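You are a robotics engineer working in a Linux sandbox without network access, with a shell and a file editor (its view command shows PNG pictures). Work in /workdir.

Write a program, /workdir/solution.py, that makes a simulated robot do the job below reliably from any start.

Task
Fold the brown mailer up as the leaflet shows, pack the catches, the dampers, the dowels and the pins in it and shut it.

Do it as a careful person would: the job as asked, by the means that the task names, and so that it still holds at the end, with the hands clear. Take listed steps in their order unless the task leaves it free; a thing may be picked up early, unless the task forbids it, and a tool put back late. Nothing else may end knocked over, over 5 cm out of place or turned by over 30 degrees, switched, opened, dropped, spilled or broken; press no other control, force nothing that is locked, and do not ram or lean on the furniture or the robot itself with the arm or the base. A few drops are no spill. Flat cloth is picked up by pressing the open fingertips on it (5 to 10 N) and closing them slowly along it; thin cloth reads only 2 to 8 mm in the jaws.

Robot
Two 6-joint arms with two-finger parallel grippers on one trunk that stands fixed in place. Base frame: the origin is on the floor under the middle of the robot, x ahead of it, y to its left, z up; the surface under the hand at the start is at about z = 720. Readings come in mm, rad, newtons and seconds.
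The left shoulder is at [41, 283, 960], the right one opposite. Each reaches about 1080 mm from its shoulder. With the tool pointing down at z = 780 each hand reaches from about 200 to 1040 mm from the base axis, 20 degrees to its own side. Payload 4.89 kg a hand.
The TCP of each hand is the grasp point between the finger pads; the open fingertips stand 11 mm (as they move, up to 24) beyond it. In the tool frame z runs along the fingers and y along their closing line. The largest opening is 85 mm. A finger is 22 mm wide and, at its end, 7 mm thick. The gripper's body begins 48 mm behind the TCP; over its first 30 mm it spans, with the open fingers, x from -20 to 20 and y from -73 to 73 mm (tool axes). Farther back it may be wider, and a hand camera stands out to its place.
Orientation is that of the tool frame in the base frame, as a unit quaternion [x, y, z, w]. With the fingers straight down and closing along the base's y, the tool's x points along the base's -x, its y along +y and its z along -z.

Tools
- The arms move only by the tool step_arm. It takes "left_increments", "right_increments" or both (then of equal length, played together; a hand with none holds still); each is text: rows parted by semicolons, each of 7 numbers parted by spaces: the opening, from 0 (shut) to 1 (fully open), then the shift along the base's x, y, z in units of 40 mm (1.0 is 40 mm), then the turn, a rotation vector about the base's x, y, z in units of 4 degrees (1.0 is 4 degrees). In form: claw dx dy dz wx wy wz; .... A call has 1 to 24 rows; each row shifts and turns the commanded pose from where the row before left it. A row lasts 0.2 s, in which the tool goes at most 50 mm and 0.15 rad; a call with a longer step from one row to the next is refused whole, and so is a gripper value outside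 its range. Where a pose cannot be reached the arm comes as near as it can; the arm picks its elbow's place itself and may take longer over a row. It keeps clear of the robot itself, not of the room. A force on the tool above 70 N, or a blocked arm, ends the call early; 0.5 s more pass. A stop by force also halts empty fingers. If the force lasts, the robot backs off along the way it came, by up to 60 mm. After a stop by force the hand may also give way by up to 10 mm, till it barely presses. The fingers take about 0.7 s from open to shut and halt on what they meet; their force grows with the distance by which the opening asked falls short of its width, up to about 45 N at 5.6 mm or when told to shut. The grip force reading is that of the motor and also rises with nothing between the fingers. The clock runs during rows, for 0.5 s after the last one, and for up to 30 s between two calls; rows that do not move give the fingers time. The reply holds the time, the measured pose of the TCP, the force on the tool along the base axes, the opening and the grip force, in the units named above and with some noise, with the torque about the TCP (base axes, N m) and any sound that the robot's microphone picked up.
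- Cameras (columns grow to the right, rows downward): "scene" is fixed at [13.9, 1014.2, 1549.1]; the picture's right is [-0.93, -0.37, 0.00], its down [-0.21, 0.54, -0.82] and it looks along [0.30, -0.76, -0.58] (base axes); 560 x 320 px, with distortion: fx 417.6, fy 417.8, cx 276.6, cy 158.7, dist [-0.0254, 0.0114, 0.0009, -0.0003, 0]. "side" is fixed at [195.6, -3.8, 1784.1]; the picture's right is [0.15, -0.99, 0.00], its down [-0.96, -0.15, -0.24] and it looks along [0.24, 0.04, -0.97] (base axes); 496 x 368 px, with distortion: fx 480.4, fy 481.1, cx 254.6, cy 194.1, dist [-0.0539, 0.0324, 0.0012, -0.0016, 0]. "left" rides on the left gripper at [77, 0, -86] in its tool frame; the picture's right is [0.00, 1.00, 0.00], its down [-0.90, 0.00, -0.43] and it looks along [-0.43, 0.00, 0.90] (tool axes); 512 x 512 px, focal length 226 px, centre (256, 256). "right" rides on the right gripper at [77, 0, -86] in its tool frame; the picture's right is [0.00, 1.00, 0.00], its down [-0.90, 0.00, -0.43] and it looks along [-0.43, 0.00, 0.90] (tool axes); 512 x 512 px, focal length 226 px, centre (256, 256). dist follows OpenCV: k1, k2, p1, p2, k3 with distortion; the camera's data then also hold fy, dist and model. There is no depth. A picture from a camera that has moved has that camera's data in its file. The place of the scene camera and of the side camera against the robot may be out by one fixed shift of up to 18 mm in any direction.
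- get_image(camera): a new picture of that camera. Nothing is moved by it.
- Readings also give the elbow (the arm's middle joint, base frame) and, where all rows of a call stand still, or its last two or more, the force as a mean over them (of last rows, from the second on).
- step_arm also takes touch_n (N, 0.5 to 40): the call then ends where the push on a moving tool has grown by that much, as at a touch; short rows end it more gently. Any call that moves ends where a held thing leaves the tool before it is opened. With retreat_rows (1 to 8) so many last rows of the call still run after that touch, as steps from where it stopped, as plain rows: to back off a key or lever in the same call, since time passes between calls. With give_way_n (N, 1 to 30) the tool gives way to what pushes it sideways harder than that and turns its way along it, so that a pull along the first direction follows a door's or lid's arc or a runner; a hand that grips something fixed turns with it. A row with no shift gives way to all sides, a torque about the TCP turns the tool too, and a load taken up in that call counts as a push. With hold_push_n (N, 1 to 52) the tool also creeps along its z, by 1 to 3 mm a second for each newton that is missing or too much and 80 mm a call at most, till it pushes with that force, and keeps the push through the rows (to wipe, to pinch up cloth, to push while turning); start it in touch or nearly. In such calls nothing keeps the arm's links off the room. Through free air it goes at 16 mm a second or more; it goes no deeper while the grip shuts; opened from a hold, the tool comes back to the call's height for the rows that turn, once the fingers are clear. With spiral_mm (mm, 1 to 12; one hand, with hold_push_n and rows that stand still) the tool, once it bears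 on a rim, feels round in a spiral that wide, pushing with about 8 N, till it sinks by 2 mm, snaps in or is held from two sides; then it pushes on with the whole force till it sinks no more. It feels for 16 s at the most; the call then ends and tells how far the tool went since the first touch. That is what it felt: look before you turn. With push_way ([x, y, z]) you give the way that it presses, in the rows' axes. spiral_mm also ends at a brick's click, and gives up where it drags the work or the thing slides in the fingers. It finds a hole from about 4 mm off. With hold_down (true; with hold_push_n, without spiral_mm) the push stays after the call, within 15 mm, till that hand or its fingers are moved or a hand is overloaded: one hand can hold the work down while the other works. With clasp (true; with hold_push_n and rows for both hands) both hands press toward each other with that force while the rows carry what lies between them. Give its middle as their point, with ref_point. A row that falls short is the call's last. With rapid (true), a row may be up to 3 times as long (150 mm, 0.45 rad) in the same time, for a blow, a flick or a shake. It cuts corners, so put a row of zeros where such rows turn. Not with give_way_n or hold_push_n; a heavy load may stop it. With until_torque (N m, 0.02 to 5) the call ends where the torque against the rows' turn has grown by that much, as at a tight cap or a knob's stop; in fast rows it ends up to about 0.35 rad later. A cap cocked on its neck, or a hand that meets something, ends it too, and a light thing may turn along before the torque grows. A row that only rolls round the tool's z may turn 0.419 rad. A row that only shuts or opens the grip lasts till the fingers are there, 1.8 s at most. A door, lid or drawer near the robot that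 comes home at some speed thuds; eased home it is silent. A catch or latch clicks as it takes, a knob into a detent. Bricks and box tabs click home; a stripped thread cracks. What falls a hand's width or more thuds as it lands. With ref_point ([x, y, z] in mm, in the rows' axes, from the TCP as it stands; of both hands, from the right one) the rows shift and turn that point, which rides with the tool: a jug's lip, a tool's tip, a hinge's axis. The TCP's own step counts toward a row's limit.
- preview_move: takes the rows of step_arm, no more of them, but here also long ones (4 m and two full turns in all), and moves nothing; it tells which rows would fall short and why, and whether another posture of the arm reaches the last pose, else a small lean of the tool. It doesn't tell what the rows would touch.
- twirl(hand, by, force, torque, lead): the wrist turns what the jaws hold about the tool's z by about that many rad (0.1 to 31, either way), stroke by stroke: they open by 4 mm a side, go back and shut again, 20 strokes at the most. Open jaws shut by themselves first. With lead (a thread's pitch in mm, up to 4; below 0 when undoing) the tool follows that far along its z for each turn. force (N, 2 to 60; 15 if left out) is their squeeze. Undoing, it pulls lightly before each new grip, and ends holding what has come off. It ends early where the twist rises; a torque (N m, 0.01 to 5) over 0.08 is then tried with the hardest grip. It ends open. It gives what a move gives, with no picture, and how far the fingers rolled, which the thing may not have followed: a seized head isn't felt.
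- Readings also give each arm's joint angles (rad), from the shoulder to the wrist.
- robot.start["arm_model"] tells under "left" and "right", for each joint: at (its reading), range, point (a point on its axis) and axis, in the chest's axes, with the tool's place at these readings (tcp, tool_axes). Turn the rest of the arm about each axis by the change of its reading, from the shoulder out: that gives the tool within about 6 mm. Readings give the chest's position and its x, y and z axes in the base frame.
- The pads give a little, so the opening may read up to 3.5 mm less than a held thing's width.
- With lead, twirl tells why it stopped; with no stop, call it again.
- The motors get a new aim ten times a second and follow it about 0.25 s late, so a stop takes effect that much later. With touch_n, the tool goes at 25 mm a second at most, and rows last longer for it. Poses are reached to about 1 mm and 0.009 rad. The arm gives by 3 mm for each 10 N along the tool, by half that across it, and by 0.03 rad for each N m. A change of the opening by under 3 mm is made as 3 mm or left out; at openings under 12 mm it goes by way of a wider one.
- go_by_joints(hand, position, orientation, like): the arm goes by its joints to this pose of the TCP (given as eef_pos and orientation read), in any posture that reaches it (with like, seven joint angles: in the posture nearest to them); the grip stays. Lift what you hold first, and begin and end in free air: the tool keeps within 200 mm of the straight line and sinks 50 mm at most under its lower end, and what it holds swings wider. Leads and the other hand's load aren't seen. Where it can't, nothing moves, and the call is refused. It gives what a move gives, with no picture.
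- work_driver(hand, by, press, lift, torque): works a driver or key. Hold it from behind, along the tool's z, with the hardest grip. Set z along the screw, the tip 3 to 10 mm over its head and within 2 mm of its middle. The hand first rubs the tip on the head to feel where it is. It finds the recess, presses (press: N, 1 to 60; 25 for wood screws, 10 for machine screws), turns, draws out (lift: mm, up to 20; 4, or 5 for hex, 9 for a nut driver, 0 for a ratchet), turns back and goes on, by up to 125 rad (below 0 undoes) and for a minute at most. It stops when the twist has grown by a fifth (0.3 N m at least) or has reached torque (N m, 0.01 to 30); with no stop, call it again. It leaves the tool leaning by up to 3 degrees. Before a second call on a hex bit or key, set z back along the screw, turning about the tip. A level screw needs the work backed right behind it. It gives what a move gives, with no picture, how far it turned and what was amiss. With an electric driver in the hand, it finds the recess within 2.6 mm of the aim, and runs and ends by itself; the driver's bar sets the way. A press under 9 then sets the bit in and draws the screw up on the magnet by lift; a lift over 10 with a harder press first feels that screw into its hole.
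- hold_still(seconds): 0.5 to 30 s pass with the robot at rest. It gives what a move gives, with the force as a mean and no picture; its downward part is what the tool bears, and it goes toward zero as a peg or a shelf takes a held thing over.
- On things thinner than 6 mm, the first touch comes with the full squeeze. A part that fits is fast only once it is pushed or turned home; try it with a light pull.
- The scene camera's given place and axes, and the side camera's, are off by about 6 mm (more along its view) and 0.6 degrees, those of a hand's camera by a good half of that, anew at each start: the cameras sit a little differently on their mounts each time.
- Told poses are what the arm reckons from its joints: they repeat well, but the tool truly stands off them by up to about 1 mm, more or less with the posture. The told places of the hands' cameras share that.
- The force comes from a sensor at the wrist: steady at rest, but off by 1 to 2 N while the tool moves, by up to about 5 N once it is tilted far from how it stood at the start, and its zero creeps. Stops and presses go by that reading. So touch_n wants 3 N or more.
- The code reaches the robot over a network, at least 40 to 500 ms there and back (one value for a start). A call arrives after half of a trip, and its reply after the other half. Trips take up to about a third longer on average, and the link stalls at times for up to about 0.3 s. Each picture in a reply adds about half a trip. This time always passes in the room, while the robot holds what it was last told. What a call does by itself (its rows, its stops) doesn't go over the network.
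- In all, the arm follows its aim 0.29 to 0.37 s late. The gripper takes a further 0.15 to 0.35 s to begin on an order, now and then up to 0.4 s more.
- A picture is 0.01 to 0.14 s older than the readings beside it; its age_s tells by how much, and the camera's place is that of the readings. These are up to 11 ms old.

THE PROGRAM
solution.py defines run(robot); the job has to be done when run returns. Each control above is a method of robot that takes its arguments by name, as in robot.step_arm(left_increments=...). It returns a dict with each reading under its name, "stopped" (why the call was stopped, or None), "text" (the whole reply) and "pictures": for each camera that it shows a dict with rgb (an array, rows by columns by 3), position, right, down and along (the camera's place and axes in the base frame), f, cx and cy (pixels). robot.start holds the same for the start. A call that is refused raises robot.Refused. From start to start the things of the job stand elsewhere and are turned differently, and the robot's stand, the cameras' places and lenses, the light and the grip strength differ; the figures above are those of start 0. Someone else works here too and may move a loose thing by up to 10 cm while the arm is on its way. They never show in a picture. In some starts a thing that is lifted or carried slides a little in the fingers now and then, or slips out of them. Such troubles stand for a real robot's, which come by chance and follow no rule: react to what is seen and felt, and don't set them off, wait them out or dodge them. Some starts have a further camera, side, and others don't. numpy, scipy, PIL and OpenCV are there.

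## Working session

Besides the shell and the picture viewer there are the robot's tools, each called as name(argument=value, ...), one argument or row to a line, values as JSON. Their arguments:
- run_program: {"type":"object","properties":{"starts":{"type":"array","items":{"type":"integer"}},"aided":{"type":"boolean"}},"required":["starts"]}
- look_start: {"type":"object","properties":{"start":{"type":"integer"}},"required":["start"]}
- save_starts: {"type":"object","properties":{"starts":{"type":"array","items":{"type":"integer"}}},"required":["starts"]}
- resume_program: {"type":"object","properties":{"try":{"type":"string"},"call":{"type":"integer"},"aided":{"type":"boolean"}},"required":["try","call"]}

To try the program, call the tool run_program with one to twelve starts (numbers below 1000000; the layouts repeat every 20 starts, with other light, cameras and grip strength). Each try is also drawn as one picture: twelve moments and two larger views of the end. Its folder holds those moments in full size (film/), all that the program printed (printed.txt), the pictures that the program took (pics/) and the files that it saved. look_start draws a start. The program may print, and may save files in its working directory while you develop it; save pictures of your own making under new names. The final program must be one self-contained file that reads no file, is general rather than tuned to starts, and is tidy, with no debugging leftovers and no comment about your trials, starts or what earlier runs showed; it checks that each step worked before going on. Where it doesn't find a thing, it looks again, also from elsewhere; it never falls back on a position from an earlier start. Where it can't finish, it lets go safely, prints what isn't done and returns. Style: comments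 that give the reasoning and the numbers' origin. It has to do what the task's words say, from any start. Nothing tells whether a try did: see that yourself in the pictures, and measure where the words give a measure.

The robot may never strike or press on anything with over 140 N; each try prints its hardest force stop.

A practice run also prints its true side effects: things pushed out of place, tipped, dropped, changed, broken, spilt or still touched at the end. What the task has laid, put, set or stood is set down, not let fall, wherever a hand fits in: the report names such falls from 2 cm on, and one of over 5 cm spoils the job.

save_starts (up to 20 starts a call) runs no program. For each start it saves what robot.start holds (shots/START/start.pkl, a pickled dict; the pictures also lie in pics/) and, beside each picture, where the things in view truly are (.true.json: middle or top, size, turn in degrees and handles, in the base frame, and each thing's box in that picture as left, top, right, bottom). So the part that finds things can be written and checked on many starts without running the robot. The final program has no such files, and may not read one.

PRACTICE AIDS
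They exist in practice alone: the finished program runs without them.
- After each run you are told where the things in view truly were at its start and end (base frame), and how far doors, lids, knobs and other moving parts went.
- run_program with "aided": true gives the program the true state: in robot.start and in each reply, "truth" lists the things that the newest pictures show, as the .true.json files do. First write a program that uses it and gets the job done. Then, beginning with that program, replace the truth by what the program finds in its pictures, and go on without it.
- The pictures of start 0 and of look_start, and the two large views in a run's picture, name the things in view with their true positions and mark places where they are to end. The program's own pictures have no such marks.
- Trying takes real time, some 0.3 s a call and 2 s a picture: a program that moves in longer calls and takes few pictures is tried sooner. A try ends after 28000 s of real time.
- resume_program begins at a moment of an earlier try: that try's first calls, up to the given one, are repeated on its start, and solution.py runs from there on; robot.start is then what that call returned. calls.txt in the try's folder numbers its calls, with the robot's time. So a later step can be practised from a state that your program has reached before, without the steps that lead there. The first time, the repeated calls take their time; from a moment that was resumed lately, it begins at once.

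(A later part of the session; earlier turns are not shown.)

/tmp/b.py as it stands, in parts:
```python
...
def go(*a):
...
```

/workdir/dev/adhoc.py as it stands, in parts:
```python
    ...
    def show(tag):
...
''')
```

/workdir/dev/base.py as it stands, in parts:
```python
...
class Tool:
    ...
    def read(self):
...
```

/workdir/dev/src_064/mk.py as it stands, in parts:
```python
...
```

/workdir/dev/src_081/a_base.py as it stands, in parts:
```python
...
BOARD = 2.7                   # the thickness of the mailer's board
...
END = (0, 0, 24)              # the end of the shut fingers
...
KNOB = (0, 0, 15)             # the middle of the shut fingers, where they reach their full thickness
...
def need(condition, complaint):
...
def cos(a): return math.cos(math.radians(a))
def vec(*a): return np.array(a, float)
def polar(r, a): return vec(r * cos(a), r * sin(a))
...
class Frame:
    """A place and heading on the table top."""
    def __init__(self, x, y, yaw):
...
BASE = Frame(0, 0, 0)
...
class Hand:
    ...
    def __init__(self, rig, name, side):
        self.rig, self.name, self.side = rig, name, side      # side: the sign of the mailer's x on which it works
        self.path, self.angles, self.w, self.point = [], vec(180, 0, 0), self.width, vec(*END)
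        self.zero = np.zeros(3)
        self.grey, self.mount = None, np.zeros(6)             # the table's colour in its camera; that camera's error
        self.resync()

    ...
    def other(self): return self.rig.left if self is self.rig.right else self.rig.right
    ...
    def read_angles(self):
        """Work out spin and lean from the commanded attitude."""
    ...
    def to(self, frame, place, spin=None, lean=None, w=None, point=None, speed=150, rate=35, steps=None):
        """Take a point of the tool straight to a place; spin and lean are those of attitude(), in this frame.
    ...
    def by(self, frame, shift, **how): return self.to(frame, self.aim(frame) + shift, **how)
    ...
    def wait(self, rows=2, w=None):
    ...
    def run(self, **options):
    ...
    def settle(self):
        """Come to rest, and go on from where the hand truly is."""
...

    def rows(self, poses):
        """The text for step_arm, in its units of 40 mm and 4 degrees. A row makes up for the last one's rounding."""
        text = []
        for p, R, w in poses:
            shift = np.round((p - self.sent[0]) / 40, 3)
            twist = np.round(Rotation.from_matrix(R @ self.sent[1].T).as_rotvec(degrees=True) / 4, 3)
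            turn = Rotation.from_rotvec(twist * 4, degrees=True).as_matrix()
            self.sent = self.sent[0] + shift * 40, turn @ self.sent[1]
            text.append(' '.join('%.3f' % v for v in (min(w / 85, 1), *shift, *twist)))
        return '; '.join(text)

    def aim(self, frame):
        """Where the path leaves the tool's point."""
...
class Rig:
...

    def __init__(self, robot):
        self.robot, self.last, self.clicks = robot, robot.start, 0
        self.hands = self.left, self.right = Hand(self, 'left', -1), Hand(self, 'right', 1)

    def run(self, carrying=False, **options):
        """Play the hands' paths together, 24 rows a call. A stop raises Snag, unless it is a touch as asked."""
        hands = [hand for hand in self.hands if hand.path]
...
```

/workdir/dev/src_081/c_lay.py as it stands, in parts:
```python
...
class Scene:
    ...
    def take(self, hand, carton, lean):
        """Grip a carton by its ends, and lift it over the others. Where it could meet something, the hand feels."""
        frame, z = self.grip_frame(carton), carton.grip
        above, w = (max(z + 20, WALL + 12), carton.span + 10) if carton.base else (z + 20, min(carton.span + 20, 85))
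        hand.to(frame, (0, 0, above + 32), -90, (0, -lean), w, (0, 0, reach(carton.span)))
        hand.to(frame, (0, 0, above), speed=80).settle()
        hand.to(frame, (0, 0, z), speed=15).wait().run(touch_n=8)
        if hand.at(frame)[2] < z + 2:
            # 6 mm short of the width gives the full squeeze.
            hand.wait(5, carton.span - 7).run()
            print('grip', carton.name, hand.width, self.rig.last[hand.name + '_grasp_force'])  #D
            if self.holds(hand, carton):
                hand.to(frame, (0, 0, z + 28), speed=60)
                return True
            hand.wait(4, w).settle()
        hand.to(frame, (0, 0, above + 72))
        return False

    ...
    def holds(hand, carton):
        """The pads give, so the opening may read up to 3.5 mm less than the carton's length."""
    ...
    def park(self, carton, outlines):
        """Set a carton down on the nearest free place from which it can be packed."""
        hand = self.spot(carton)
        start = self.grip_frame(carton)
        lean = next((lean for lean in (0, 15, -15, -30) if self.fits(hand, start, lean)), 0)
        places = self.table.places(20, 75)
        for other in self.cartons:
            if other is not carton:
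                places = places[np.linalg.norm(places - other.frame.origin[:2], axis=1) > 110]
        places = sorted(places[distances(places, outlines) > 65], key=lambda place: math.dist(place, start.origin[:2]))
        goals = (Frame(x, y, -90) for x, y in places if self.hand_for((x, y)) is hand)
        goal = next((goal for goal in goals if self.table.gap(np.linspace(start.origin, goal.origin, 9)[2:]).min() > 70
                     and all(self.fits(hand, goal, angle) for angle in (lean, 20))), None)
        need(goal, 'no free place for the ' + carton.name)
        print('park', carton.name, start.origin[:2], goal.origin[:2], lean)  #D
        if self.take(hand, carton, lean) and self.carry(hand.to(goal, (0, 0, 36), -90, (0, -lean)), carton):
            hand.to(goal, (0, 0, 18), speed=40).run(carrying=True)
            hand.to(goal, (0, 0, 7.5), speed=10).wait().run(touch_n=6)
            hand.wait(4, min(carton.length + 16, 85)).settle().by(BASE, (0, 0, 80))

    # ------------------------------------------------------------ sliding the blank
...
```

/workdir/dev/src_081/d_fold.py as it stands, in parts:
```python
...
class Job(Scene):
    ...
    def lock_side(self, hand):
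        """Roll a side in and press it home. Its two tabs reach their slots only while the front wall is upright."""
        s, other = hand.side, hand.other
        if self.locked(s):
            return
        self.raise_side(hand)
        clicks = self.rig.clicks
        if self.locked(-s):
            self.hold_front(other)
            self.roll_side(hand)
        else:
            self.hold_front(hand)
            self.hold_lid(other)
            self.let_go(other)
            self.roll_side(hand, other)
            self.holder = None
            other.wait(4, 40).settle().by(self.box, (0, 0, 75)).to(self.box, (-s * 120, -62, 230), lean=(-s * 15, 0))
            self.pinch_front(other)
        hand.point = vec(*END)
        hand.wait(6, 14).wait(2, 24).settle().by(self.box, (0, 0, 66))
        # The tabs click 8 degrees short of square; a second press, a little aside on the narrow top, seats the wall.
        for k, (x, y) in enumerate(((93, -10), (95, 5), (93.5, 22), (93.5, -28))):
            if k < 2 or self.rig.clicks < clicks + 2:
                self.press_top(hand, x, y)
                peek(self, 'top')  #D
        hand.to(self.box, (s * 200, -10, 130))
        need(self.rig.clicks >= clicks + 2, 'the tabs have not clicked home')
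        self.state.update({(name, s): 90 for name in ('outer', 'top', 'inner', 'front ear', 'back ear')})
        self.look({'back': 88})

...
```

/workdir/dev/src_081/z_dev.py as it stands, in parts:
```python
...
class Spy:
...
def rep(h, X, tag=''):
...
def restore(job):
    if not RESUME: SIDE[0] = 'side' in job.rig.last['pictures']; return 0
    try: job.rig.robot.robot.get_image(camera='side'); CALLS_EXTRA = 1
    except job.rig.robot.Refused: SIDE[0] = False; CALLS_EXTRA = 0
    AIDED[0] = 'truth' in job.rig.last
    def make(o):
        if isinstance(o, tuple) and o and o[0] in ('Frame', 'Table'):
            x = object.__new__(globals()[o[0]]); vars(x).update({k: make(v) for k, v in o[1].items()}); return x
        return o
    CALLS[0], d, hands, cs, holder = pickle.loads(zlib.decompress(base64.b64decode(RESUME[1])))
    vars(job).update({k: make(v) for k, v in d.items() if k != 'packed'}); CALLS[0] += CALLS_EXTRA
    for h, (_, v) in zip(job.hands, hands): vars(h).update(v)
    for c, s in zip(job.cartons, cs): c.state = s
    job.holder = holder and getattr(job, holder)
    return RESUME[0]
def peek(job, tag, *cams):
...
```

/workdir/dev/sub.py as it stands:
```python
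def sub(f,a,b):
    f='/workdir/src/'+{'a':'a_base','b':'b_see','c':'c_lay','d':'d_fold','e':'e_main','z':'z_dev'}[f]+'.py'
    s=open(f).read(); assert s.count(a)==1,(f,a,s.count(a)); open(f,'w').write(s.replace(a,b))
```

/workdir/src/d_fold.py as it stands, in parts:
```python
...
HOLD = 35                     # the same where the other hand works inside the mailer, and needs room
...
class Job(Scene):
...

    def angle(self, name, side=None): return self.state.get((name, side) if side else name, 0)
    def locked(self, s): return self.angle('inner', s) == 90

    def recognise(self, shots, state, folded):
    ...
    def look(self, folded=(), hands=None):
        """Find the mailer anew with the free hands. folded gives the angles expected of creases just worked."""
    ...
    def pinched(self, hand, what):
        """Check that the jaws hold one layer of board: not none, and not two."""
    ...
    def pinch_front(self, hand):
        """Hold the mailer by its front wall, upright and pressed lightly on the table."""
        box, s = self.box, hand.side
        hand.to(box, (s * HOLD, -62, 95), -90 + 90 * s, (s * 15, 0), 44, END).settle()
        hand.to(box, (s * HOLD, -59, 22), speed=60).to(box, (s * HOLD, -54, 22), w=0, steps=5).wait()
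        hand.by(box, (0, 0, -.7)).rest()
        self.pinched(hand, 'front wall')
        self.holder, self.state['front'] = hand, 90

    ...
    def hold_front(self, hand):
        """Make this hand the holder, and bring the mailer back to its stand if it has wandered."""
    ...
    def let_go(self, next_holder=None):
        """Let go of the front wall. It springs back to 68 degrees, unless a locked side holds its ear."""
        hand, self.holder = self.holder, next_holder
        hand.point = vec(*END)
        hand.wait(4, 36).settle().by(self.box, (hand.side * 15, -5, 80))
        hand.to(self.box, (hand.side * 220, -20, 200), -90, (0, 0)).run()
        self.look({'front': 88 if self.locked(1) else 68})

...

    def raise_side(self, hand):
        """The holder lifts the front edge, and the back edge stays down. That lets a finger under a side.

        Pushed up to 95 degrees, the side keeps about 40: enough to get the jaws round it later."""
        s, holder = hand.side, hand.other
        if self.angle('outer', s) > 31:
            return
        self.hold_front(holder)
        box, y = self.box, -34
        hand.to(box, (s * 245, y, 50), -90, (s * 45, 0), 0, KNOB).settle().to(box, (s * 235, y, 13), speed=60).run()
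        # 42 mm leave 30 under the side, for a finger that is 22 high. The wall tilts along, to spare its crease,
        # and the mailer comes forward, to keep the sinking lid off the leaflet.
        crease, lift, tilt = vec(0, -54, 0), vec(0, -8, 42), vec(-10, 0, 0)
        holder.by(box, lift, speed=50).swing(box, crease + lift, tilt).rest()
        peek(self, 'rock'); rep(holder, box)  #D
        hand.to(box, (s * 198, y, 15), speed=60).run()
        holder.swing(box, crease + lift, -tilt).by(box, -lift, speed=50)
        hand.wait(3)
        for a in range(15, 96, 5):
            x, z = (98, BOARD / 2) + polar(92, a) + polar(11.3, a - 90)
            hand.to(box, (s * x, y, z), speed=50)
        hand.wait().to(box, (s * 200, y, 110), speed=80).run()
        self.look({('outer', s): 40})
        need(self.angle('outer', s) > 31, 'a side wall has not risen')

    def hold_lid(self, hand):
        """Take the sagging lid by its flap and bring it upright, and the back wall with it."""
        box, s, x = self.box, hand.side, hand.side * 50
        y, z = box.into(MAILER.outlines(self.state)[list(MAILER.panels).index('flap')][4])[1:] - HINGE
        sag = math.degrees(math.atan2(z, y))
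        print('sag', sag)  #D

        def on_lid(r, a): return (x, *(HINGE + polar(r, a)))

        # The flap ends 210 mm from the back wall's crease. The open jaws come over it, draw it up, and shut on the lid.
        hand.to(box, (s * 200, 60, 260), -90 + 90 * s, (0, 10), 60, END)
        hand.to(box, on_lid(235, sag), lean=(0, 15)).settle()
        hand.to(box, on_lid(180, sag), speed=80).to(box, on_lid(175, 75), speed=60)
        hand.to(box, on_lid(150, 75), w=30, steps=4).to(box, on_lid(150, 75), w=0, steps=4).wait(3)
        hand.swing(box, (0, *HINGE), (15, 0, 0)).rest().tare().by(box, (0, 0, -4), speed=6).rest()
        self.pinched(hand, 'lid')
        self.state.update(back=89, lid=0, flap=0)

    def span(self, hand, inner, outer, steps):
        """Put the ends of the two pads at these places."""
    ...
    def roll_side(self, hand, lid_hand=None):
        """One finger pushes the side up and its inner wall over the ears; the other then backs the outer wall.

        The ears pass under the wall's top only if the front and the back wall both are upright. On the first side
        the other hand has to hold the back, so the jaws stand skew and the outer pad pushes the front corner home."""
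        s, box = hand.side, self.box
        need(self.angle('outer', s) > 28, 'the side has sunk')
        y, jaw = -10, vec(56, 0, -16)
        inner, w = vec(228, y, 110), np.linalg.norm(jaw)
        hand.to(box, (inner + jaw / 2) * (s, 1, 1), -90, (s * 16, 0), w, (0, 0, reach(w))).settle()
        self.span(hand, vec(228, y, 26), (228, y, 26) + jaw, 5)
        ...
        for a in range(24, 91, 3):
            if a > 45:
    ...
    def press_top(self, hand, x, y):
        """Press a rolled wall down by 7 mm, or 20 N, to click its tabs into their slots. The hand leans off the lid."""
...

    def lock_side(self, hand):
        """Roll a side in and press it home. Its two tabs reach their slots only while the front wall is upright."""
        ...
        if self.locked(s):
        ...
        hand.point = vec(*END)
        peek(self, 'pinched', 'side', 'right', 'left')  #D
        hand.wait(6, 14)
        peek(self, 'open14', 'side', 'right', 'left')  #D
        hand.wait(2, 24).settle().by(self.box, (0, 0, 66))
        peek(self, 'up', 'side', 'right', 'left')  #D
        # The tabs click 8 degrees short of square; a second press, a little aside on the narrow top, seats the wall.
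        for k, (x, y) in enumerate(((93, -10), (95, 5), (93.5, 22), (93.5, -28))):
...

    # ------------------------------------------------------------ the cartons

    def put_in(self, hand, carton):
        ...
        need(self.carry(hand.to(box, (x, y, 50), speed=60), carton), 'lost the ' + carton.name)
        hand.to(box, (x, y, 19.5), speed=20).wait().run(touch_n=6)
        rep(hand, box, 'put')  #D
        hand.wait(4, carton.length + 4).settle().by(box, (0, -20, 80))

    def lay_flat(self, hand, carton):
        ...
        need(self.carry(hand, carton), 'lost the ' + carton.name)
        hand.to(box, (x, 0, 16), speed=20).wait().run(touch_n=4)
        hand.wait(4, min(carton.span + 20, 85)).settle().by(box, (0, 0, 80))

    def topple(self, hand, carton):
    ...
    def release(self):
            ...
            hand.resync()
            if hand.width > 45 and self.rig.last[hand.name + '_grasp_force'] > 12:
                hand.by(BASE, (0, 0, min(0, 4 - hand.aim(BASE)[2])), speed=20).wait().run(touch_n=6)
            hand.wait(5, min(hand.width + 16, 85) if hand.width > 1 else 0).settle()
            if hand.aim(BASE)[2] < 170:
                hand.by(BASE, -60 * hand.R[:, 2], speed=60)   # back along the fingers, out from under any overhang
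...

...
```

```bash
cd /workdir
python3 - <<'E'
exec(open('/workdir/dev/sub.py').read())
sub('d',"""        peek(self, 'pinched', 'side', 'right', 'left')  #D
        hand.wait(6, 14)
        peek(self, 'open14', 'side', 'right', 'left')  #D
        hand.wait(2, 24).settle().by(self.box, (0, 0, 66))
        peek(self, 'up', 'side', 'right', 'left')  #D
""","""        hand.wait(6, 14).wait(2, 24).settle().by(self.box, (0, 0, 66))
""")
sub('a','''    def rows(self, poses):
''','''    def hold_down(self, newtons):
        """Have the robot keep up a downward push. A mere commanded depth is given up if the other hand is stopped."""
        return self.wait(3).run(hold_push_n=round(newtons + self.zero[2], 1), hold_down=True, push_way=[0, 0, -1])

    def rows(self, poses):
''')
sub('a',"""        self.zero = np.zeros(3)
""","""        self.zero, self.loaded = np.zeros(3), False           # the force sensor's zero; whether it holds a carton
""")
sub('d',"""        self.pinched(hand, 'lid')
        self.state.update(back=89, lid=0, flap=0)
""","""        self.pinched(hand, 'lid')
        hand.hold_down(12)                                    # 4 N of friction, for a push of 3 at the front corner
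        self.state.update(back=89, lid=0, flap=0)
""")
# cartons: a flag instead of guessing from the opening
sub('c',"""            if self.holds(hand, carton):
                hand.to(frame, (0, 0, z + 28), speed=60)
""","""            hand.loaded = self.holds(hand, carton)
            if hand.loaded:
                hand.to(frame, (0, 0, z + 28), speed=60)
""")
sub('c',"""        if self.holds(hand, carton):
            return True
        hand.by(BASE, (0, 0, 70)).run()
        return False
""","""        hand.loaded = self.holds(hand, carton)
        if not hand.loaded:
            hand.by(BASE, (0, 0, 70)).run()
        return hand.loaded

    @staticmethod
    def set_down(hand, opening, newtons=6):
        \"\"\"Run the last, slow part of a carton's way down till it touches, and let go.\"\"\"
        hand.wait().run(touch_n=newtons)
        hand.loaded = False
        return hand.wait(4, min(opening, 85)).settle()
""")
sub('c',"""            hand.to(goal, (0, 0, 7.5), speed=10).wait().run(touch_n=6)
            hand.wait(4, min(carton.length + 16, 85)).settle().by(BASE, (0, 0, 80))
""","""            self.set_down(hand.to(goal, (0, 0, 7.5), speed=10), carton.length + 16).by(BASE, (0, 0, 80))
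""")
sub('d',"""        hand.to(box, (x, y, 19.5), speed=20).wait().run(touch_n=6)
        rep(hand, box, 'put')  #D
        hand.wait(4, carton.length + 4).settle().by(box, (0, -20, 80))
""","""        self.set_down(hand.to(box, (x, y, 19.5), speed=20), carton.length + 4).by(box, (0, -20, 80))
""")
sub('d',"""        hand.to(box, (x, 0, 16), speed=20).wait().run(touch_n=4)
        hand.wait(4, min(carton.span + 20, 85)).settle().by(box, (0, 0, 80))
""","""        self.set_down(hand.to(box, (x, 0, 16), speed=20), carton.span + 20, 4).by(box, (0, 0, 80))
""")
sub('d',"""            if hand.width > 45 and self.rig.last[hand.name + '_grasp_force'] > 12:
                hand.by(BASE, (0, 0, min(0, 4 - hand.aim(BASE)[2])), speed=20).wait().run(touch_n=6)
            hand.wait(5, min(hand.width + 16, 85) if hand.width > 1 else 0).settle()
""","""            if hand.loaded:
                self.set_down(hand.by(BASE, (0, 0, min(0, 4 - hand.aim(BASE)[2])), speed=20), hand.width + 16)
            elif hand.width > 1:
                hand.wait(5, min(hand.width + 16, 85)).settle()
""")
sub('d',"""        box, s = self.box, hand.side
        hand.to(box, (s * HOLD, -62, 95), -90 + 90 * s, (s * 15, 0), 44, END).settle()
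        hand.to(box, (s * HOLD, -59, 22), speed=60).to(box, (s * HOLD, -54, 22), w=0, steps=5).wait()
""","""        box, s = self.box, hand.side
        y = min(-62, -41 - 55 * cos(self.angle('front')))     # the outer pad passes 9 mm outside the leaning wall
        hand.to(box, (s * HOLD, y, 95), -90 + 90 * s, (s * 15, 0), 44, END).settle()
        hand.to(box, (s * HOLD, y, 35), speed=60).to(box, (s * HOLD, -59, 22), speed=60)
        hand.to(box, (s * HOLD, -54, 22), w=0, steps=5).wait()
""")
E
grep -n "def scan_fold" -A22 src/b_see.py; grep -n "def fit" -A62 src/b_see.py
```

```text
265:def scan_fold(shots, state, name, angles):
266-    """The angle of one crease at which the mailer's silhouette takes in most brown and least else."""
267-    gains = [(shot.card - .5) * shot.seen for shot in shots]
268-
269-    def worth(angle):
270-        # Where the pictures can't tell, the expected angle stays: each degree from it costs a pixel.
271-        return sum((shot.silhouette(MAILER, {**state, name: angle}) * gain).sum()
272-                   for shot, gain in zip(shots, gains)) - .5 * abs(angle - state.get(name, 0))
273-
274-    return max(angles, key=worth)
275-
276-
277-def lid_angle(shots, state):
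278-    """A lid that is nearly shut is lost in the tray's silhouette. At its true angle, two cameras agree on its print."""
279-    points = flat(lattice(-70, 70, 120, 200, 1)) - (0, 0, BOARD / 2)
280-    panel = np.full(len(points), list(MAILER.panels).index('lid'))
281-
282-    def likeness(angle):
283-        world = MAILER.place({**state, 'lid': angle}, panel, points)
284-        return np.corrcoef([shot.sample(shot.light, shot.project(world))[0] for shot in shots])[0, 1]
285-
286-    return max(np.arange(60.5, 96), key=likeness)
287-
191:def fit(shape, state, slack, shots, images, spans=(12, 7, 4, 3), calibrate=0):
192-    """Move the shape till its silhouette lies on the pictures' edges; slack gives the spread expected of each entry.
193-
194-    The cameras' errors on their mounts are found too if calibrate, the share of them still in doubt, is not 0.
195-    Returns the state and, for each panel, how many silhouette points are in view and how many lie on an edge."""
196-    names = list(slack)
197-    hands = list(dict.fromkeys(shot.hand for shot in shots)) if calibrate else []
198-    values = prior = np.concatenate([[state.get(n, 0) for n in names]] + [hand.mount for hand in hands])
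199-    # The mounts are off by about 4 mm and 0.4 degrees.
200-    spread = vec(*slack.values(), *np.tile(calibrate * vec(4, 4, 4, .4, .4, .4), len(hands)))
201-
202-    def adopt(values):
203-        for hand, mount in zip(hands, values[len(names):].reshape(-1, 6)):
204-            hand.mount = mount
205-        return {**state, **dict(zip(names, values))}
206-
207-    def misses(values):
208-        now = adopt(values)
209-        return np.concatenate([(shot.project(shape.place(now, shape.rim_panel[k], points)) * normal).sum(1) - edge
210-                               for shot, (k, points, normal, edge, _) in matches])
211-
212-    for span in spans:
213-        matches = [(shot, match_edges(shape, adopt(values), shot, image, span)) for shot, image in zip(shots, images)]
214-        matches = [(shot, match) for shot, match in matches if match]
215-        if not matches:
216-            return state, {name: (0, 0) for name in shape.panels}
217-        found = np.concatenate([match[4] for _, match in matches])
218-        miss = misses(values)
219-        slopes = np.column_stack([(misses(values + step) - miss) / .02 for step in .02 * np.eye(len(values))])
220-        change = np.zeros(len(values))
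221-        for _ in range(8):
222-            # Neighbouring points err together, so each counts as good to 1.5 px only. Stray ones fade out.
223-            weight = found / (1 + ((miss + slopes @ change) / (span / 4)) ** 2) ** 2 / 1.5 ** 2
224-            change = -np.linalg.solve(slopes.T * weight @ slopes + np.diag(spread ** -2),
225-                                      slopes.T * weight @ miss + (values - prior) / spread ** 2)
226-        values = values + change
227-    on_edge = found & (np.abs(misses(values)) < 2)
228-    panel = np.concatenate([shape.rim_panel[match[0]] for _, match in matches])
229-    return adopt(values), {name: ((panel == i).sum(), on_edge[panel == i].sum()) for i, name in enumerate(shape.panels)}
230-
231-
232-def agreement(tally, names=None):
233-    """The share of the silhouette that the pictures bear out; a few points alone prove little."""
234-    seen, on_edge = np.sum([tally[name] for name in names or tally], 0)
235-    return float(on_edge / (seen + 2))
236-
237-
238-def search(points, worth, poses):
239-    """The pose (x, y, yaw) at which the points score best. worth(world points) gives each point's score."""
240-    best = -np.inf, None
241-    for yaw in poses[2]:
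242-        shifts = np.stack(np.meshgrid(poses[0], poses[1], [TABLE]), -1).reshape(-1, 1, 3)
243-        score = worth(points @ turn_z(yaw).T + shifts).mean(1)
244-        k = score.argmax()
245-        best = max(best, (score[k], dict(x=shifts[k, 0, 0], y=shifts[k, 0, 1], yaw=yaw)), key=lambda b: b[0])
246-    return best
247-
248-
249-def around(middle, span, step): return middle + np.arange(-span, span + step / 2, step)
250-
251-
252-def search_mailer(shots, state, span, turn):
253-    """Where the mailer, folded as in state, covers most brown: first coarsely, then finely."""
```

```bash
cd /workdir; python3 - <<'E'
exec(open('/workdir/dev/sub.py').read())
sub('d',"""            if hand.loaded:
                self.set_down(hand.by(BASE, (0, 0, min(0, 4 - hand.aim(BASE)[2])), speed=20), hand.width + 16)
            elif hand.width > 1:
                hand.wait(5, min(hand.width + 16, 85)).settle()
""","""            if hand.loaded and self.rig.last[hand.name + '_grasp_force'] > 12:
                hand.by(BASE, (0, 0, min(0, 4 - hand.aim(BASE)[2])), speed=20).wait().run(touch_n=6)
            hand.loaded = False
            hand.wait(5, min(hand.width + 16, 85) if hand.width > 1 else 0).settle()
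""")
sub('d',"""    def hold_lid(self, hand):
""","""    def unroll(self, hand):
        \"\"\"A side that was rolled in vain springs half open. A fingertip wipes it out flat again, for a new start.\"\"\"
        s = hand.side
        self.hold_front(hand.other)
        box = self.box
        hand.to(box, (s * 55, 0, 130), -90, (0, 0), 0, END).settle().to(box, (s * 55, 0, 48), speed=80)
        # The finger passes 4 mm over the ears' ends, and then sinks with the inner wall.
        for x, z in ((112, 48), (140, 34), (157, 30), (175, 22), (187, 10), (192, 4)):
            hand.to(box, (s * x, 0, z), speed=30)
            peek(self, 'unroll %d' % x, 'side', 'scene', hand.other.name); rep(hand, box)  #D
        hand.wait().by(box, (0, 0, 110), speed=60)
        self.look({('outer', s): 20, ('top', s): 15, ('inner', s): 20})

    def hold_lid(self, hand):
""")
E
cat > /tmp/b.py <<'E'
right.w = 0; left.w = 0
for h in job.hands: h.angles[0] = 180; h.read_angles()
job.state = dict(x=493., y=-5., yaw=-91., back=65, front=68, lid=0, flap=0)
job.state.update({('outer', 1): 40, ('outer', -1): 39, ('front ear', 1): 87, ('front ear', -1): 87, ('back ear', 1): 87, ('back ear', -1): 87})
job.stand = Frame(493, -3, -90)
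job.look({'back': 65, 'front': 68, ('outer', 1): 52, ('top', 1): 45, ('inner', 1): 40})
job.unroll(right); show('unrolled')
E
grep -n "grey" src/b_see.py src/c_lay.py | head; python3 dev/adhoc.py /tmp/b.py
```

```text
src/b_see.py:79:# Colours as (log red/green, log green/blue) after the grey table is made neutral.
src/b_see.py:95:        if hand.grey is None:
src/b_see.py:100:            hand.grey = np.median(pixels[warmth < 1.25 * np.percentile(warmth, 20)], 0)
src/b_see.py:101:        r, g, b = cv2.split(np.log(rgb / hand.grey))
src/b_see.py:122:        """0 for grey, 1 for this colour, and 0 again for other hues or a far stronger tint."""
```

resume_program(
  try="084_start150",
  call=178,
  aided=true,
)

```text
start 150: the program ran to its end; ended at 549 s after 37 calls; force stops 0; side effects: wr box front is still touched; picture: runs/101_start150/film.png
truly, at the start (base frame, mm): brown mailer middle [555.0, 110.0, 721.0], turned -120.0 degrees; catches middle [816.0, 227.0, 729.0], turned 131.0 degrees; brown mailer inside top [558.0, 108.0, 723.0], turned -120.0 degrees; dampers middle [476.0, 379.0, 729.0], turned 97.0 degrees; dowels middle [687.0, -183.0, 729.0], turned 16.0 degrees; pins middle [575.0, -169.0, 729.0], turned 33.0 degrees; brown mailer left inner wall middle [649.0, 272.0, 721.0], turned to 0.0 degrees (shut 90.0, open 0.0); brown mailer left wall top middle [633.0, 246.0, 721.0], turned to 0.0 degrees (shut 90.0, open 0.0); brown mailer left front ear middle [545.0, 253.0, 721.0], turned to -0.0 degrees (shut 90.0, open 0.0); brown mailer left outer wall middle [618.0, 219.0, 721.0], turned to -0.0 degrees (shut 90.0, open 0.0); brown mailer left back ear middle [683.0, 172.0, 721.0], turned to 0.0 degrees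 (shut 90.0, open 0.0); brown mailer right back ear middle [564.0, -33.0, 721.0], turned to 0.0 degrees (shut 90.0, open 0.0); brown mailer right inner wall middle [461.0, -52.0, 721.0], turned to 0.0 degrees (shut 90.0, open 0.0); brown mailer right lid wing middle [641.0, -64.0, 721.0], turned to 0.0 degrees (shut 90.0, open 0.0); brown mailer right wall top middle [476.0, -26.0, 721.0], turned to 0.0 degrees (shut 90.0, open 0.0); brown mailer front wall middle [484.0, 151.0, 721.0], turned to 0.0 degrees (shut 90.0, open 0.0)
truly, at the end (base frame, mm): brown mailer middle [499.0, -4.0, 721.0], turned -93.0 degrees; catches middle [816.0, 227.0, 729.0], turned 131.0 degrees; brown mailer inside top [503.0, -4.0, 723.0], turned -93.0 degrees; dampers middle [477.0, 412.0, 729.0], turned 90.0 degrees; dowels middle [716.0, -229.0, 729.0], turned 90.0 degrees; pins middle [596.0, -329.0, 729.0], turned 90.0 degrees; brown mailer front wall middle [445.0, -1.0, 749.0], turned to 89.3 degrees (shut 90.0, open 0.0); brown mailer left front ear middle [473.0, 93.0, 748.0], turned to 87.9 degrees (shut 90.0, open 0.0); brown mailer left outer wall middle [505.0, 116.0, 739.0], turned to 38.2 degrees (shut 90.0, open 0.0); brown mailer left back ear middle [549.0, 91.0, 756.0], turned to 86.0 degrees (shut 90.0, open 0.0); brown mailer left wall top middle [506.0, 140.0, 758.0], turned to 4.4 degrees (shut 90.0, open 0.0); brown mailer back wall middle [566.0, -7.0, 746.0], turned to 61.2 degrees (shut 90.0, open 0.0); brown mailer left inner wall middle [507.0, 160.0, 781.0], turned to 6.7 degrees (shut 90.0, open 0.0); brown mailer right front ear middle [464.0, -99.0, 748.0], turned to 86.4 degrees (shut 90.0, open 0.0); brown mailer right lid wing middle [600.0, -115.0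, 817.0], turned to 0.1 degrees (shut 90.0, open 0.0); brown mailer right back ear middle [541.0, -102.0, 756.0], turned to 85.8 degrees (shut 90.0, open 0.0)
truly, parts that move: brown mailer left inner wall turns from 90 (shut) to 0 (open) degrees: 0 at the start, 0 to 6.7 on the way, 6.7 at the end; brown mailer left wall top turns from 90 (shut) to 0 (open) degrees: 0 at the start, 0 to 4.5 on the way, 4.4 at the end; brown mailer left front ear turns from 90 (shut) to 0 (open) degrees: -0 at the start, -0 to 88 on the way, 87.9 at the end; brown mailer left outer wall turns from 90 (shut) to 0 (open) degrees: -0 at the start, -0 to 38.8 on the way, 38.2 at the end; brown mailer left back ear turns from 90 (shut) to 0 (open) degrees: 0 at the start, 0 to 86.4 on the way, 86 at the end; brown mailer right back ear turns from 90 (shut) to 0 (open) degrees: 0 at the start, 0 to 85.9 on the way, 85.8 at the end; brown mailer right inner wall turns from 90 (shut) to 0 (open) degrees: 0 at the start, 0 to 113.4 on the way, 1.7 at the end; brown mailer right lid wing turns from 90 (shut) to 0 (open) degrees: 0 at the start, 0 to 0.1 on the way, 0.1 at the end
```

```bash
cd /workdir; cat $(ls -d runs/* | tail -1)/log.txt
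```

```text
#4 look [499.2  -3.5 -92.5] ag 0.93 [-0.4 -2.   0. ] Ba62 Fr68 Ro49 Lo40 Rfe87 Lfe88 Rbe86 Lbe88 Rt51 Ri47 | LBE86 LIW7 LOW38 LWT4 RBE86 RIW68 ROW50 RWT40
  l front wall [ 0.6 -0.4  0.9] F [ 1. -0.  3.] 3.2
#11 unroll 112  [-0.1 -0.1 -0. ] FW89 LFE88 RFE86 RIW58 ROW27 RWT33
  r  [-0.1  0.1 -0.1] F [-2. -0.  0.] 0.0
#15 unroll 140  [-0.1 -0.1 -0. ] RIW49 ROW14 RWT27
  r  [0.1 0.5 0.3] F [-2. -1.  1.] 0.0
#19 unroll 157  [ 0.4 -0.1 -0.1] RIW35 ROW10 RWT18
  r  [-0.4  0.2 -0.8] F [-2.  0. -0.] 0.0
#23 unroll 175  [ 0.5 -0.3 -0.4] RIW28 ROW-0 RWT13
  r  [0.2 0.  0. ] F [-2. -1.  0.] 0.0
#27 unroll 187  [ 0.5 -0.3 -0.4] RIW13 RWT-0
  r  [0.5 0.6 0.2] F [-1. -0.  1.] 0.0
#31 unroll 192  [ 0.5 -0.3 -0.4] RIW2
  r  [-0.   0.3 -0.2] F [-1. -0.  0.] 0.0
#33 look [496.5  -4.5 -92.1] ag 0.98 [ 1.  -2.4  0.6] Ro14 Rt11 Ri21 | BW61
unrolled [499.0, -4.0, 721.0] -93.0 0  | F [-1.2 -0.3  1.6] [-0.6  0.7  1.7] 3.2 0.0
```

```bash
cd /workdir; grep -n "locked" src/*.py | cut -c1-140; python3 - <<'E'
exec(open('/workdir/dev/sub.py').read())
s=open('/workdir/src/d_fold.py').read()
a=s.index("    def lock_side(self, hand):"); b=s.index("    # ------------------------------------------------------------ the cartons")
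s=s[:a]+'''    def close_side(self, hand):
        """Roll a side in. Its two tabs drop into their slots only while the front wall is upright."""
        s, other = hand.side, hand.other
        if self.angle('top', s) + self.angle('inner', s) > 50:
            self.unroll(hand)
        self.raise_side(hand)
        if self.locked:
            self.hold_front(other)
            self.roll_side(hand)
        else:
            self.hold_front(hand)
            self.hold_lid(other)
            self.let_go(other)
            self.roll_side(hand, other)
            self.holder = None
            other.wait(4, 40).settle().by(self.box, (0, 0, 75)).to(self.box, (-s * 120, -62, 230), lean=(-s * 15, 0))
            self.pinch_front(other)
        hand.point = vec(*END)
        hand.wait(6, 14).wait(2, 24).settle().by(self.box, (0, 0, 66))

    def lock_side(self, hand):
        """Close a side, unless its tabs keep it upright already, and press it home."""
        s = hand.side
        if s in self.locked:
            return
        home = self.clicks_due.setdefault(s, self.rig.clicks + 2)
        if self.angle('outer', s) < 80:
            self.close_side(hand)
        self.hold_front(hand.other)
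        # The tabs click 8 degrees short of square; a second press, a little aside on the narrow top, seats the wall.
        for k, (x, y) in enumerate(((93, -10), (95, 5), (93.5, 22), (93.5, -28))):
            if k < 2 or self.rig.clicks < home:
                self.press_top(hand, x, y)
                peek(self, 'top')  #D
        hand.to(self.box, (s * 200, -10, 130))
        need(self.rig.clicks >= home, 'the tabs have not clicked home')
        self.locked.add(s)
        self.state.update({(name, s): 90 for name in ('outer', 'top', 'inner', 'front ear', 'back ear')})
        self.look({'back': 88})

'''+s[b:]
s=s.replace("88 if self.locked(1) else 68","88 if self.locked else 68")
open('/workdir/src/d_fold.py','w').write(s)
sub('d',"""    def angle(self, name, side=None): return self.state.get((name, side) if side else name, 0)
    def locked(self, s): return self.angle('inner', s) == 90
""","""    def __init__(self, robot):
        super().__init__(robot)
        self.locked, self.clicks_due = set(), {}      # the finished sides; the count of clicks at which each is home

    def angle(self, name, side=None): return self.state.get((name, side) if side else name, 0)
""")
sub('d',"""        need(self.angle('outer', s) > 28, 'the side has sunk')
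""","""        need(self.angle('outer', s) > 28, 'the side has sunk')
        self.state.update({('outer', s): 52, ('top', s): 45, ('inner', s): 40})      # as it springs back if this fails
""")
sub('d',"""            peek(self, 'unroll %d' % x, 'side', 'scene', hand.other.name); rep(hand, box)  #D
""","")
sub('d',"""        self.look({('outer', s): 20, ('top', s): 15, ('inner', s): 20})
""","""        self.look({('outer', s): 14, ('top', s): 11, ('inner', s): 20})
""")
sub('z',"""    vars(job).update({k: make(v) for k, v in d.items() if k != 'packed'}); CALLS[0] += CALLS_EXTRA
""","""    vars(job).update({k: make(v) for k, v in d.items() if k != 'packed'}); CALLS[0] += CALLS_EXTRA
    if 'locked' not in d: job.locked = {s for s in (1, -1) if job.angle('inner', s) == 90}
    job.clicks_due = {}
""")
E
sed -i 's/^job.unroll(right); show(.unrolled.)$/job.lock_side(right); show("locked")/' /tmp/b.py; python3 dev/adhoc.py /tmp/b.py
```

```text
src/d_fold.py:22:    def locked(self, s): return self.angle('inner', s) == 90
src/d_fold.py:27:        # Creases that are held or locked at exactly 90 degrees stay so; the others may be off by a few.
src/d_fold.py:168:        """Let go of the front wall. It springs back to 68 degrees, unless a locked side holds its ear."""
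src/d_fold.py:173:        self.look({'front': 88 if self.locked(1) else 68})
src/d_fold.py:328:        if self.locked(s):
src/d_fold.py:332:        if self.locked(-s):
src/d_fold.py:574:            self.look({'front': 88 if self.locked(1) else 68, **loose})
```

resume_program(
  try="084_start150",
  call=178,
  aided=true,
)

```text
start 150: the program ran to its end; ended at 559 s after 21 calls; force stops 0; side effects: wr box front is still touched; picture: runs/102_start150/film.png
truly, at the start (base frame, mm): brown mailer middle [555.0, 110.0, 721.0], turned -120.0 degrees; catches middle [816.0, 227.0, 729.0], turned 131.0 degrees; brown mailer inside top [558.0, 108.0, 723.0], turned -120.0 degrees; dampers middle [476.0, 379.0, 729.0], turned 97.0 degrees; dowels middle [687.0, -183.0, 729.0], turned 16.0 degrees; pins middle [575.0, -169.0, 729.0], turned 33.0 degrees; brown mailer left inner wall middle [649.0, 272.0, 721.0], turned to 0.0 degrees (shut 90.0, open 0.0); brown mailer left wall top middle [633.0, 246.0, 721.0], turned to 0.0 degrees (shut 90.0, open 0.0); brown mailer left front ear middle [545.0, 253.0, 721.0], turned to -0.0 degrees (shut 90.0, open 0.0); brown mailer left outer wall middle [618.0, 219.0, 721.0], turned to -0.0 degrees (shut 90.0, open 0.0); brown mailer left back ear middle [683.0, 172.0, 721.0], turned to 0.0 degrees (shut 90.0, open 0.0); brown mailer right back ear middle [564.0, -33.0, 721.0], turned to 0.0 degrees (shut 90.0, open 0.0); brown mailer right inner wall middle [461.0, -52.0, 721.0], turned to 0.0 degrees (shut 90.0, open 0.0); brown mailer right lid wing middle [641.0, -64.0, 721.0], turned to 0.0 degrees (shut 90.0, open 0.0); brown mailer right wall top middle [476.0, -26.0, 721.0], turned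 to 0.0 degrees (shut 90.0, open 0.0); brown mailer front wall middle [484.0, 151.0, 721.0], turned to 0.0 degrees (shut 90.0, open 0.0)
truly, at the end (base frame, mm): brown mailer middle [500.0, -3.0, 721.0], turned -93.0 degrees; catches middle [816.0, 227.0, 729.0], turned 131.0 degrees; brown mailer inside top [504.0, -4.0, 723.0], turned -93.0 degrees; dampers middle [477.0, 412.0, 729.0], turned 90.0 degrees; dowels middle [716.0, -229.0, 729.0], turned 90.0 degrees; pins middle [596.0, -329.0, 729.0], turned 90.0 degrees; brown mailer front wall middle [446.0, -1.0, 749.0], turned to 89.8 degrees (shut 90.0, open 0.0); brown mailer left front ear middle [474.0, 94.0, 748.0], turned to 87.9 degrees (shut 90.0, open 0.0); brown mailer left outer wall middle [505.0, 117.0, 739.0], turned to 38.0 degrees (shut 90.0, open 0.0); brown mailer left back ear middle [551.0, 91.0, 756.0], turned to 86.0 degrees (shut 90.0, open 0.0); brown mailer left wall top middle [507.0, 141.0, 758.0], turned to 4.4 degrees (shut 90.0, open 0.0); brown mailer back wall middle [568.0, -7.0, 745.0], turned to 59.2 degrees (shut 90.0, open 0.0); brown mailer left inner wall middle [508.0, 161.0, 780.0], turned to 6.7 degrees (shut 90.0, open 0.0); brown mailer right front ear middle [465.0, -98.0, 748.0], turned to 86.4 degrees (shut 90.0, open 0.0); brown mailer right lid wing middle [604.0, -115.0, 815.0], turned to 0.1 degrees (shut 90.0, open 0.0); brown mailer right back ear middle [542.0, -102.0, 756.0], turned to 85.8 degrees (shut 90.0, open 0.0)
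truly, parts that move: brown mailer left inner wall turns from 90 (shut) to 0 (open) degrees: 0 at the start, 0 to 6.7 on the way, 6.7 at the end; brown mailer left wall top turns from 90 (shut) to 0 (open) degrees: 0 at the start, 0 to 4.4 on the way, 4.4 at the end; brown mailer left front ear turns from 90 (shut) to 0 (open) degrees: -0 at the start, -0 to 88 on the way, 87.9 at the end; brown mailer left outer wall turns from 90 (shut) to 0 (open) degrees: -0 at the start, -0 to 38.5 on the way, 38 at the end; brown mailer left back ear turns from 90 (shut) to 0 (open) degrees: 0 at the start, 0 to 86.1 on the way, 86 at the end; brown mailer right back ear turns from 90 (shut) to 0 (open) degrees: 0 at the start, 0 to 85.9 on the way, 85.8 at the end; brown mailer right inner wall turns from 90 (shut) to 0 (open) degrees: 0 at the start, 0 to 68.1 on the way, 38.3 at the end; brown mailer right lid wing turns from 90 (shut) to 0 (open) degrees: 0 at the start, 0 to 0.1 on the way, 0.1 at the end
```

```bash
cd /workdir; cat $(ls -d runs/* | tail -1)/log.txt
```

```text
#4 look [499.4  -3.6 -92.5] ag 0.94 [-0.4 -1.9  0. ] Ba62 Fr68 Ro49 Lo40 Rfe87 Lfe88 Rbe86 Lbe88 Rt51 Ri47 | LBE86 LIW7 LOW38 LWT4 RBE86 RIW68 ROW50 RWT40
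  l front wall [-0.1  0.2  2.1] F [ 1. -2.  6.] 2.9
#11 look [497.2  -4.3 -92.3] ag 0.98 [ 1.1 -2.8  0.3] Ro15 Rt14 Ri24 | BW61 FW90 LFE88 RFE86
#16 rock 22 [-0.7 -9.1 -0.3] BW59 FW78 RIW25 ROW15 RWT15
  l  [0.2 0.6 0.5] F [ 1. -1.  1.] 2.9
#21 look [497.3  -4.5 -92.2] ag 0.98 [ 1.3 -2.6  0.1] Ro24 Rt32 Ri34 | FW90
Traceback (most recent call last):
  File "solution.py", line 1858, in run
    job.lock_side(right); show("locked")
    ~~~~~~~~~~~~~^^^^^^^
  File "solution.py", line 1460, in lock_side
    self.close_side(hand)
    ~~~~~~~~~~~~~~~^^^^^^
  File "solution.py", line 1438, in close_side
    self.raise_side(hand)
    ~~~~~~~~~~~~~~~^^^^^^
  File "solution.py", line 1334, in raise_side
    need(self.angle('outer', s) > 31, 'a side wall has not risen')
    ~~~~^^^^^^^^^^^^^^^^^^^^^^^^^^^^^^^^^^^^^^^^^^^^^^^^^^^^^^^^^^
  File "solution.py", line 34, in need
    raise Snag(complaint)
<run_path>.Snag: a side wall has not risen
```

```bash
cd /workdir; python3 - <<'E'
exec(open('/workdir/dev/sub.py').read())
sub('d',"""        hand.wait().by(box, (0, 0, 110), speed=60)
        self.look({('outer', s): 14, ('top', s): 11, ('inner', s): 20})
""","""        # Its edge springs up by 60 mm. The creases are soft now, so it is raised by its outer wall, 45 mm up.
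        hand.wait().to(box, (s * 215, 0, 60), speed=60)
        hand.to(box, (s * 235, -34, 50), -90, (s * 45, 0), 0, KNOB).to(box, (s * 230, -34, 13), speed=60)
        hand.to(box, (s * 165, -34, 13), speed=60)
        self.push_up(hand, 45, range(30, 86, 5))
        self.look({('outer', s): 42, ('top', s): 15, ('inner', s): 25})
""")
sub('d',"""        hand.wait(3)
        for a in range(15, 96, 5):
            x, z = (98, BOARD / 2) + polar(92, a) + polar(11.3, a - 90)
            hand.to(box, (s * x, y, z), speed=50)
        hand.wait().to(box, (s * 200, y, 110), speed=80).run()
        self.look({('outer', s): 40})
""","""        self.push_up(hand.wait(3), 92, range(15, 96, 5))
        self.look({('outer', s): 40})
""")
sub('d',"""    def raise_side(self, hand):
""","""    def push_up(self, hand, radius, angles):
        \"\"\"Swing the shut fingers, 20 mm thick, up behind a side, this far from its crease.\"\"\"
        box, s, y = self.box, hand.side, hand.aim(self.box)[1]
        for a in angles:
            x, z = (98, BOARD / 2) + polar(radius, a) + polar(10 + BOARD / 2, a - 90)
            hand.to(box, (s * x, y, z), speed=50)
        hand.wait().to(box, (s * 200, y, 110), speed=80).run()

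    def raise_side(self, hand):
""")
sub('d','''        """A side that was rolled in vain springs half open. A fingertip wipes it out flat again, for a new start."""
''','''        """A side that was rolled in vain springs half open. Wipe it out flat, and raise it for a new start."""
''')
E
python3 dev/adhoc.py /tmp/b.py
```

```text
(no output)
```

resume_program(
  try="084_start150",
  call=178,
  aided=true,
)

```text
start 150: the program ran to its end; ended at 602 s after 30 calls; force stops 0; side effects: wr box lid is still touched; wr box flap is still touched; picture: runs/103_start150/film.png
truly, at the start (base frame, mm): brown mailer middle [555.0, 110.0, 721.0], turned -120.0 degrees; catches middle [816.0, 227.0, 729.0], turned 131.0 degrees; brown mailer inside top [558.0, 108.0, 723.0], turned -120.0 degrees; dampers middle [476.0, 379.0, 729.0], turned 97.0 degrees; dowels middle [687.0, -183.0, 729.0], turned 16.0 degrees; pins middle [575.0, -169.0, 729.0], turned 33.0 degrees; brown mailer left inner wall middle [649.0, 272.0, 721.0], turned to 0.0 degrees (shut 90.0, open 0.0); brown mailer left wall top middle [633.0, 246.0, 721.0], turned to 0.0 degrees (shut 90.0, open 0.0); brown mailer left front ear middle [545.0, 253.0, 721.0], turned to -0.0 degrees (shut 90.0, open 0.0); brown mailer left outer wall middle [618.0, 219.0, 721.0], turned to -0.0 degrees (shut 90.0, open 0.0); brown mailer left back ear middle [683.0, 172.0, 721.0], turned to 0.0 degrees (shut 90.0, open 0.0); brown mailer right back ear middle [564.0, -33.0, 721.0], turned to 0.0 degrees (shut 90.0, open 0.0); brown mailer right inner wall middle [461.0, -52.0, 721.0], turned to 0.0 degrees (shut 90.0, open 0.0); brown mailer right lid wing middle [641.0, -64.0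, 721.0], turned to 0.0 degrees (shut 90.0, open 0.0); brown mailer right wall top middle [476.0, -26.0, 721.0], turned to 0.0 degrees (shut 90.0, open 0.0); brown mailer front wall middle [484.0, 151.0, 721.0], turned to 0.0 degrees (shut 90.0, open 0.0)
truly, at the end (base frame, mm): brown mailer middle [502.0, 5.0, 721.0], turned -93.0 degrees; catches middle [816.0, 227.0, 729.0], turned 131.0 degrees; brown mailer inside top [506.0, 5.0, 723.0], turned -93.0 degrees; dampers middle [477.0, 412.0, 729.0], turned 90.0 degrees; dowels middle [716.0, -229.0, 729.0], turned 90.0 degrees; pins middle [596.0, -329.0, 729.0], turned 90.0 degrees; brown mailer tuck flap middle [557.0, 2.0, 905.0], turned to -0.5 degrees (shut 90.0, open 0.0); brown mailer lid middle [557.0, 2.0, 829.0], turned to 1.9 degrees (shut 90.0, open 0.0); brown mailer left lid wing middle [562.0, 109.0, 830.0], turned to 0.1 degrees (shut 90.0, open 0.0); brown mailer right lid wing middle [552.0, -105.0, 830.0], turned to 0.1 degrees (shut 90.0, open 0.0); brown mailer back wall middle [557.0, 2.0, 749.0], turned to 88.6 degrees (shut 90.0, open 0.0); brown mailer left back ear middle [538.0, 100.0, 748.0], turned to 85.9 degrees (shut 90.0, open 0.0); brown mailer left inner wall middle [511.0, 170.0, 780.0], turned to 6.6 degrees (shut 90.0, open 0.0); brown mailer left wall top middle [510.0, 149.0, 757.0], turned to 4.3 degrees (shut 90.0, open 0.0); brown mailer left front ear middle [465.0, 103.0, 755.0], turned to 87.8 degrees (shut 90.0, open 0.0); brown mailer right inner wall middle [495.0, -149.0, 779.0], turned to 34.3 degrees (shut 90.0, open 0.0)
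truly, parts that move: brown mailer left inner wall turns from 90 (shut) to 0 (open) degrees: 0 at the start, 0 to 6.7 on the way, 6.6 at the end; brown mailer left wall top turns from 90 (shut) to 0 (open) degrees: 0 at the start, 0 to 4.4 on the way, 4.3 at the end; brown mailer left front ear turns from 90 (shut) to 0 (open) degrees: -0 at the start, -0 to 88 on the way, 87.8 at the end; brown mailer left outer wall turns from 90 (shut) to 0 (open) degrees: -0 at the start, -0 to 38.5 on the way, 37.9 at the end; brown mailer left back ear turns from 90 (shut) to 0 (open) degrees: 0 at the start, 0 to 86.1 on the way, 85.9 at the end; brown mailer right back ear turns from 90 (shut) to 0 (open) degrees: 0 at the start, 0 to 85.9 on the way, 85.7 at the end; brown mailer right inner wall turns from 90 (shut) to 0 (open) degrees: 0 at the start, 0 to 68.1 on the way, 34.3 at the end; brown mailer right lid wing turns from 90 (shut) to 0 (open) degrees: 0 at the start, 0 to 0.1 on the way, 0.1 at the end
```

```bash
cd /workdir; cat $(ls -d runs/* | tail -1)/log.txt
```

```text
#4 look [499.3  -3.6 -92.5] ag 0.94 [-0.4 -1.9  0. ] Ba62 Fr68 Ro49 Lo40 Rfe87 Lfe88 Rbe86 Lbe88 Rt51 Ri47 | LBE86 LIW7 LOW38 LWT4 RBE86 RIW68 ROW50 RWT40
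  l front wall [0.5 0.7 0.9] F [ 0. -0.  3.] 3.5
#13 look [498.5   2.7 -92.1] ag 0.62 [-1.2 -1.5  0.6] Ro42 Rt22 Ri18 | BW61 FW89 LFE88 RFE87
#18 look [501.5   5.9 -92.9] ag 0.95 [ 0.1 -1.5  0.1] Fr67 Ro26 Rt32 | RIW34 RWT21
  r front wall [0.  0.7 0.8] F [-1. -1.  3.] 3.5
sag 59.9
  l lid [-0.5  0.8  4.6] F [ 0. -0.  9.] 2.9
#30 look [501.    5.  -92.7] ag 0.99 [ 0.1 -1.   0.3] Ba89 Rt39 | BW89
Traceback (most recent call last):
  File "solution.py", line 1866, in run
    job.lock_side(right); show("locked")
    ~~~~~~~~~~~~~^^^^^^^
  File "solution.py", line 1468, in lock_side
    self.close_side(hand)
    ~~~~~~~~~~~~~~~^^^^^^
  File "solution.py", line 1454, in close_side
    self.roll_side(hand, other)
    ~~~~~~~~~~~~~~^^^^^^^^^^^^^
  File "solution.py", line 1388, in roll_side
    need(self.angle('outer', s) > 28, 'the side has sunk')
    ~~~~^^^^^^^^^^^^^^^^^^^^^^^^^^^^^^^^^^^^^^^^^^^^^^^^^^
  File "solution.py", line 34, in need
    raise Snag(complaint)
<run_path>.Snag: the side has sunk
```

```bash
cd /workdir; python3 - <<'E'
exec(open('/workdir/dev/sub.py').read())
sub('d',"""            hand.to(box, (s * x, y, z), speed=50)
        hand.wait().to(box, (s * 200, y, 110), speed=80).run()
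""","""            hand.to(box, (s * x, y, z), speed=50)
            if radius < 60 and a in (30, 45, 65, 85): peek(self, 'up %d' % a, 'side', 'scene', hand.name, hand.other.name); rep(hand, box)  #D
        hand.wait().to(box, (s * 200, y, 110), speed=80).run()
""")
E
sed -i 's/^job.lock_side(right); show("locked")$/job.unroll(right); show("unrolled")/' /tmp/b.py; python3 dev/adhoc.py /tmp/b.py
```

```text
(no output)
```

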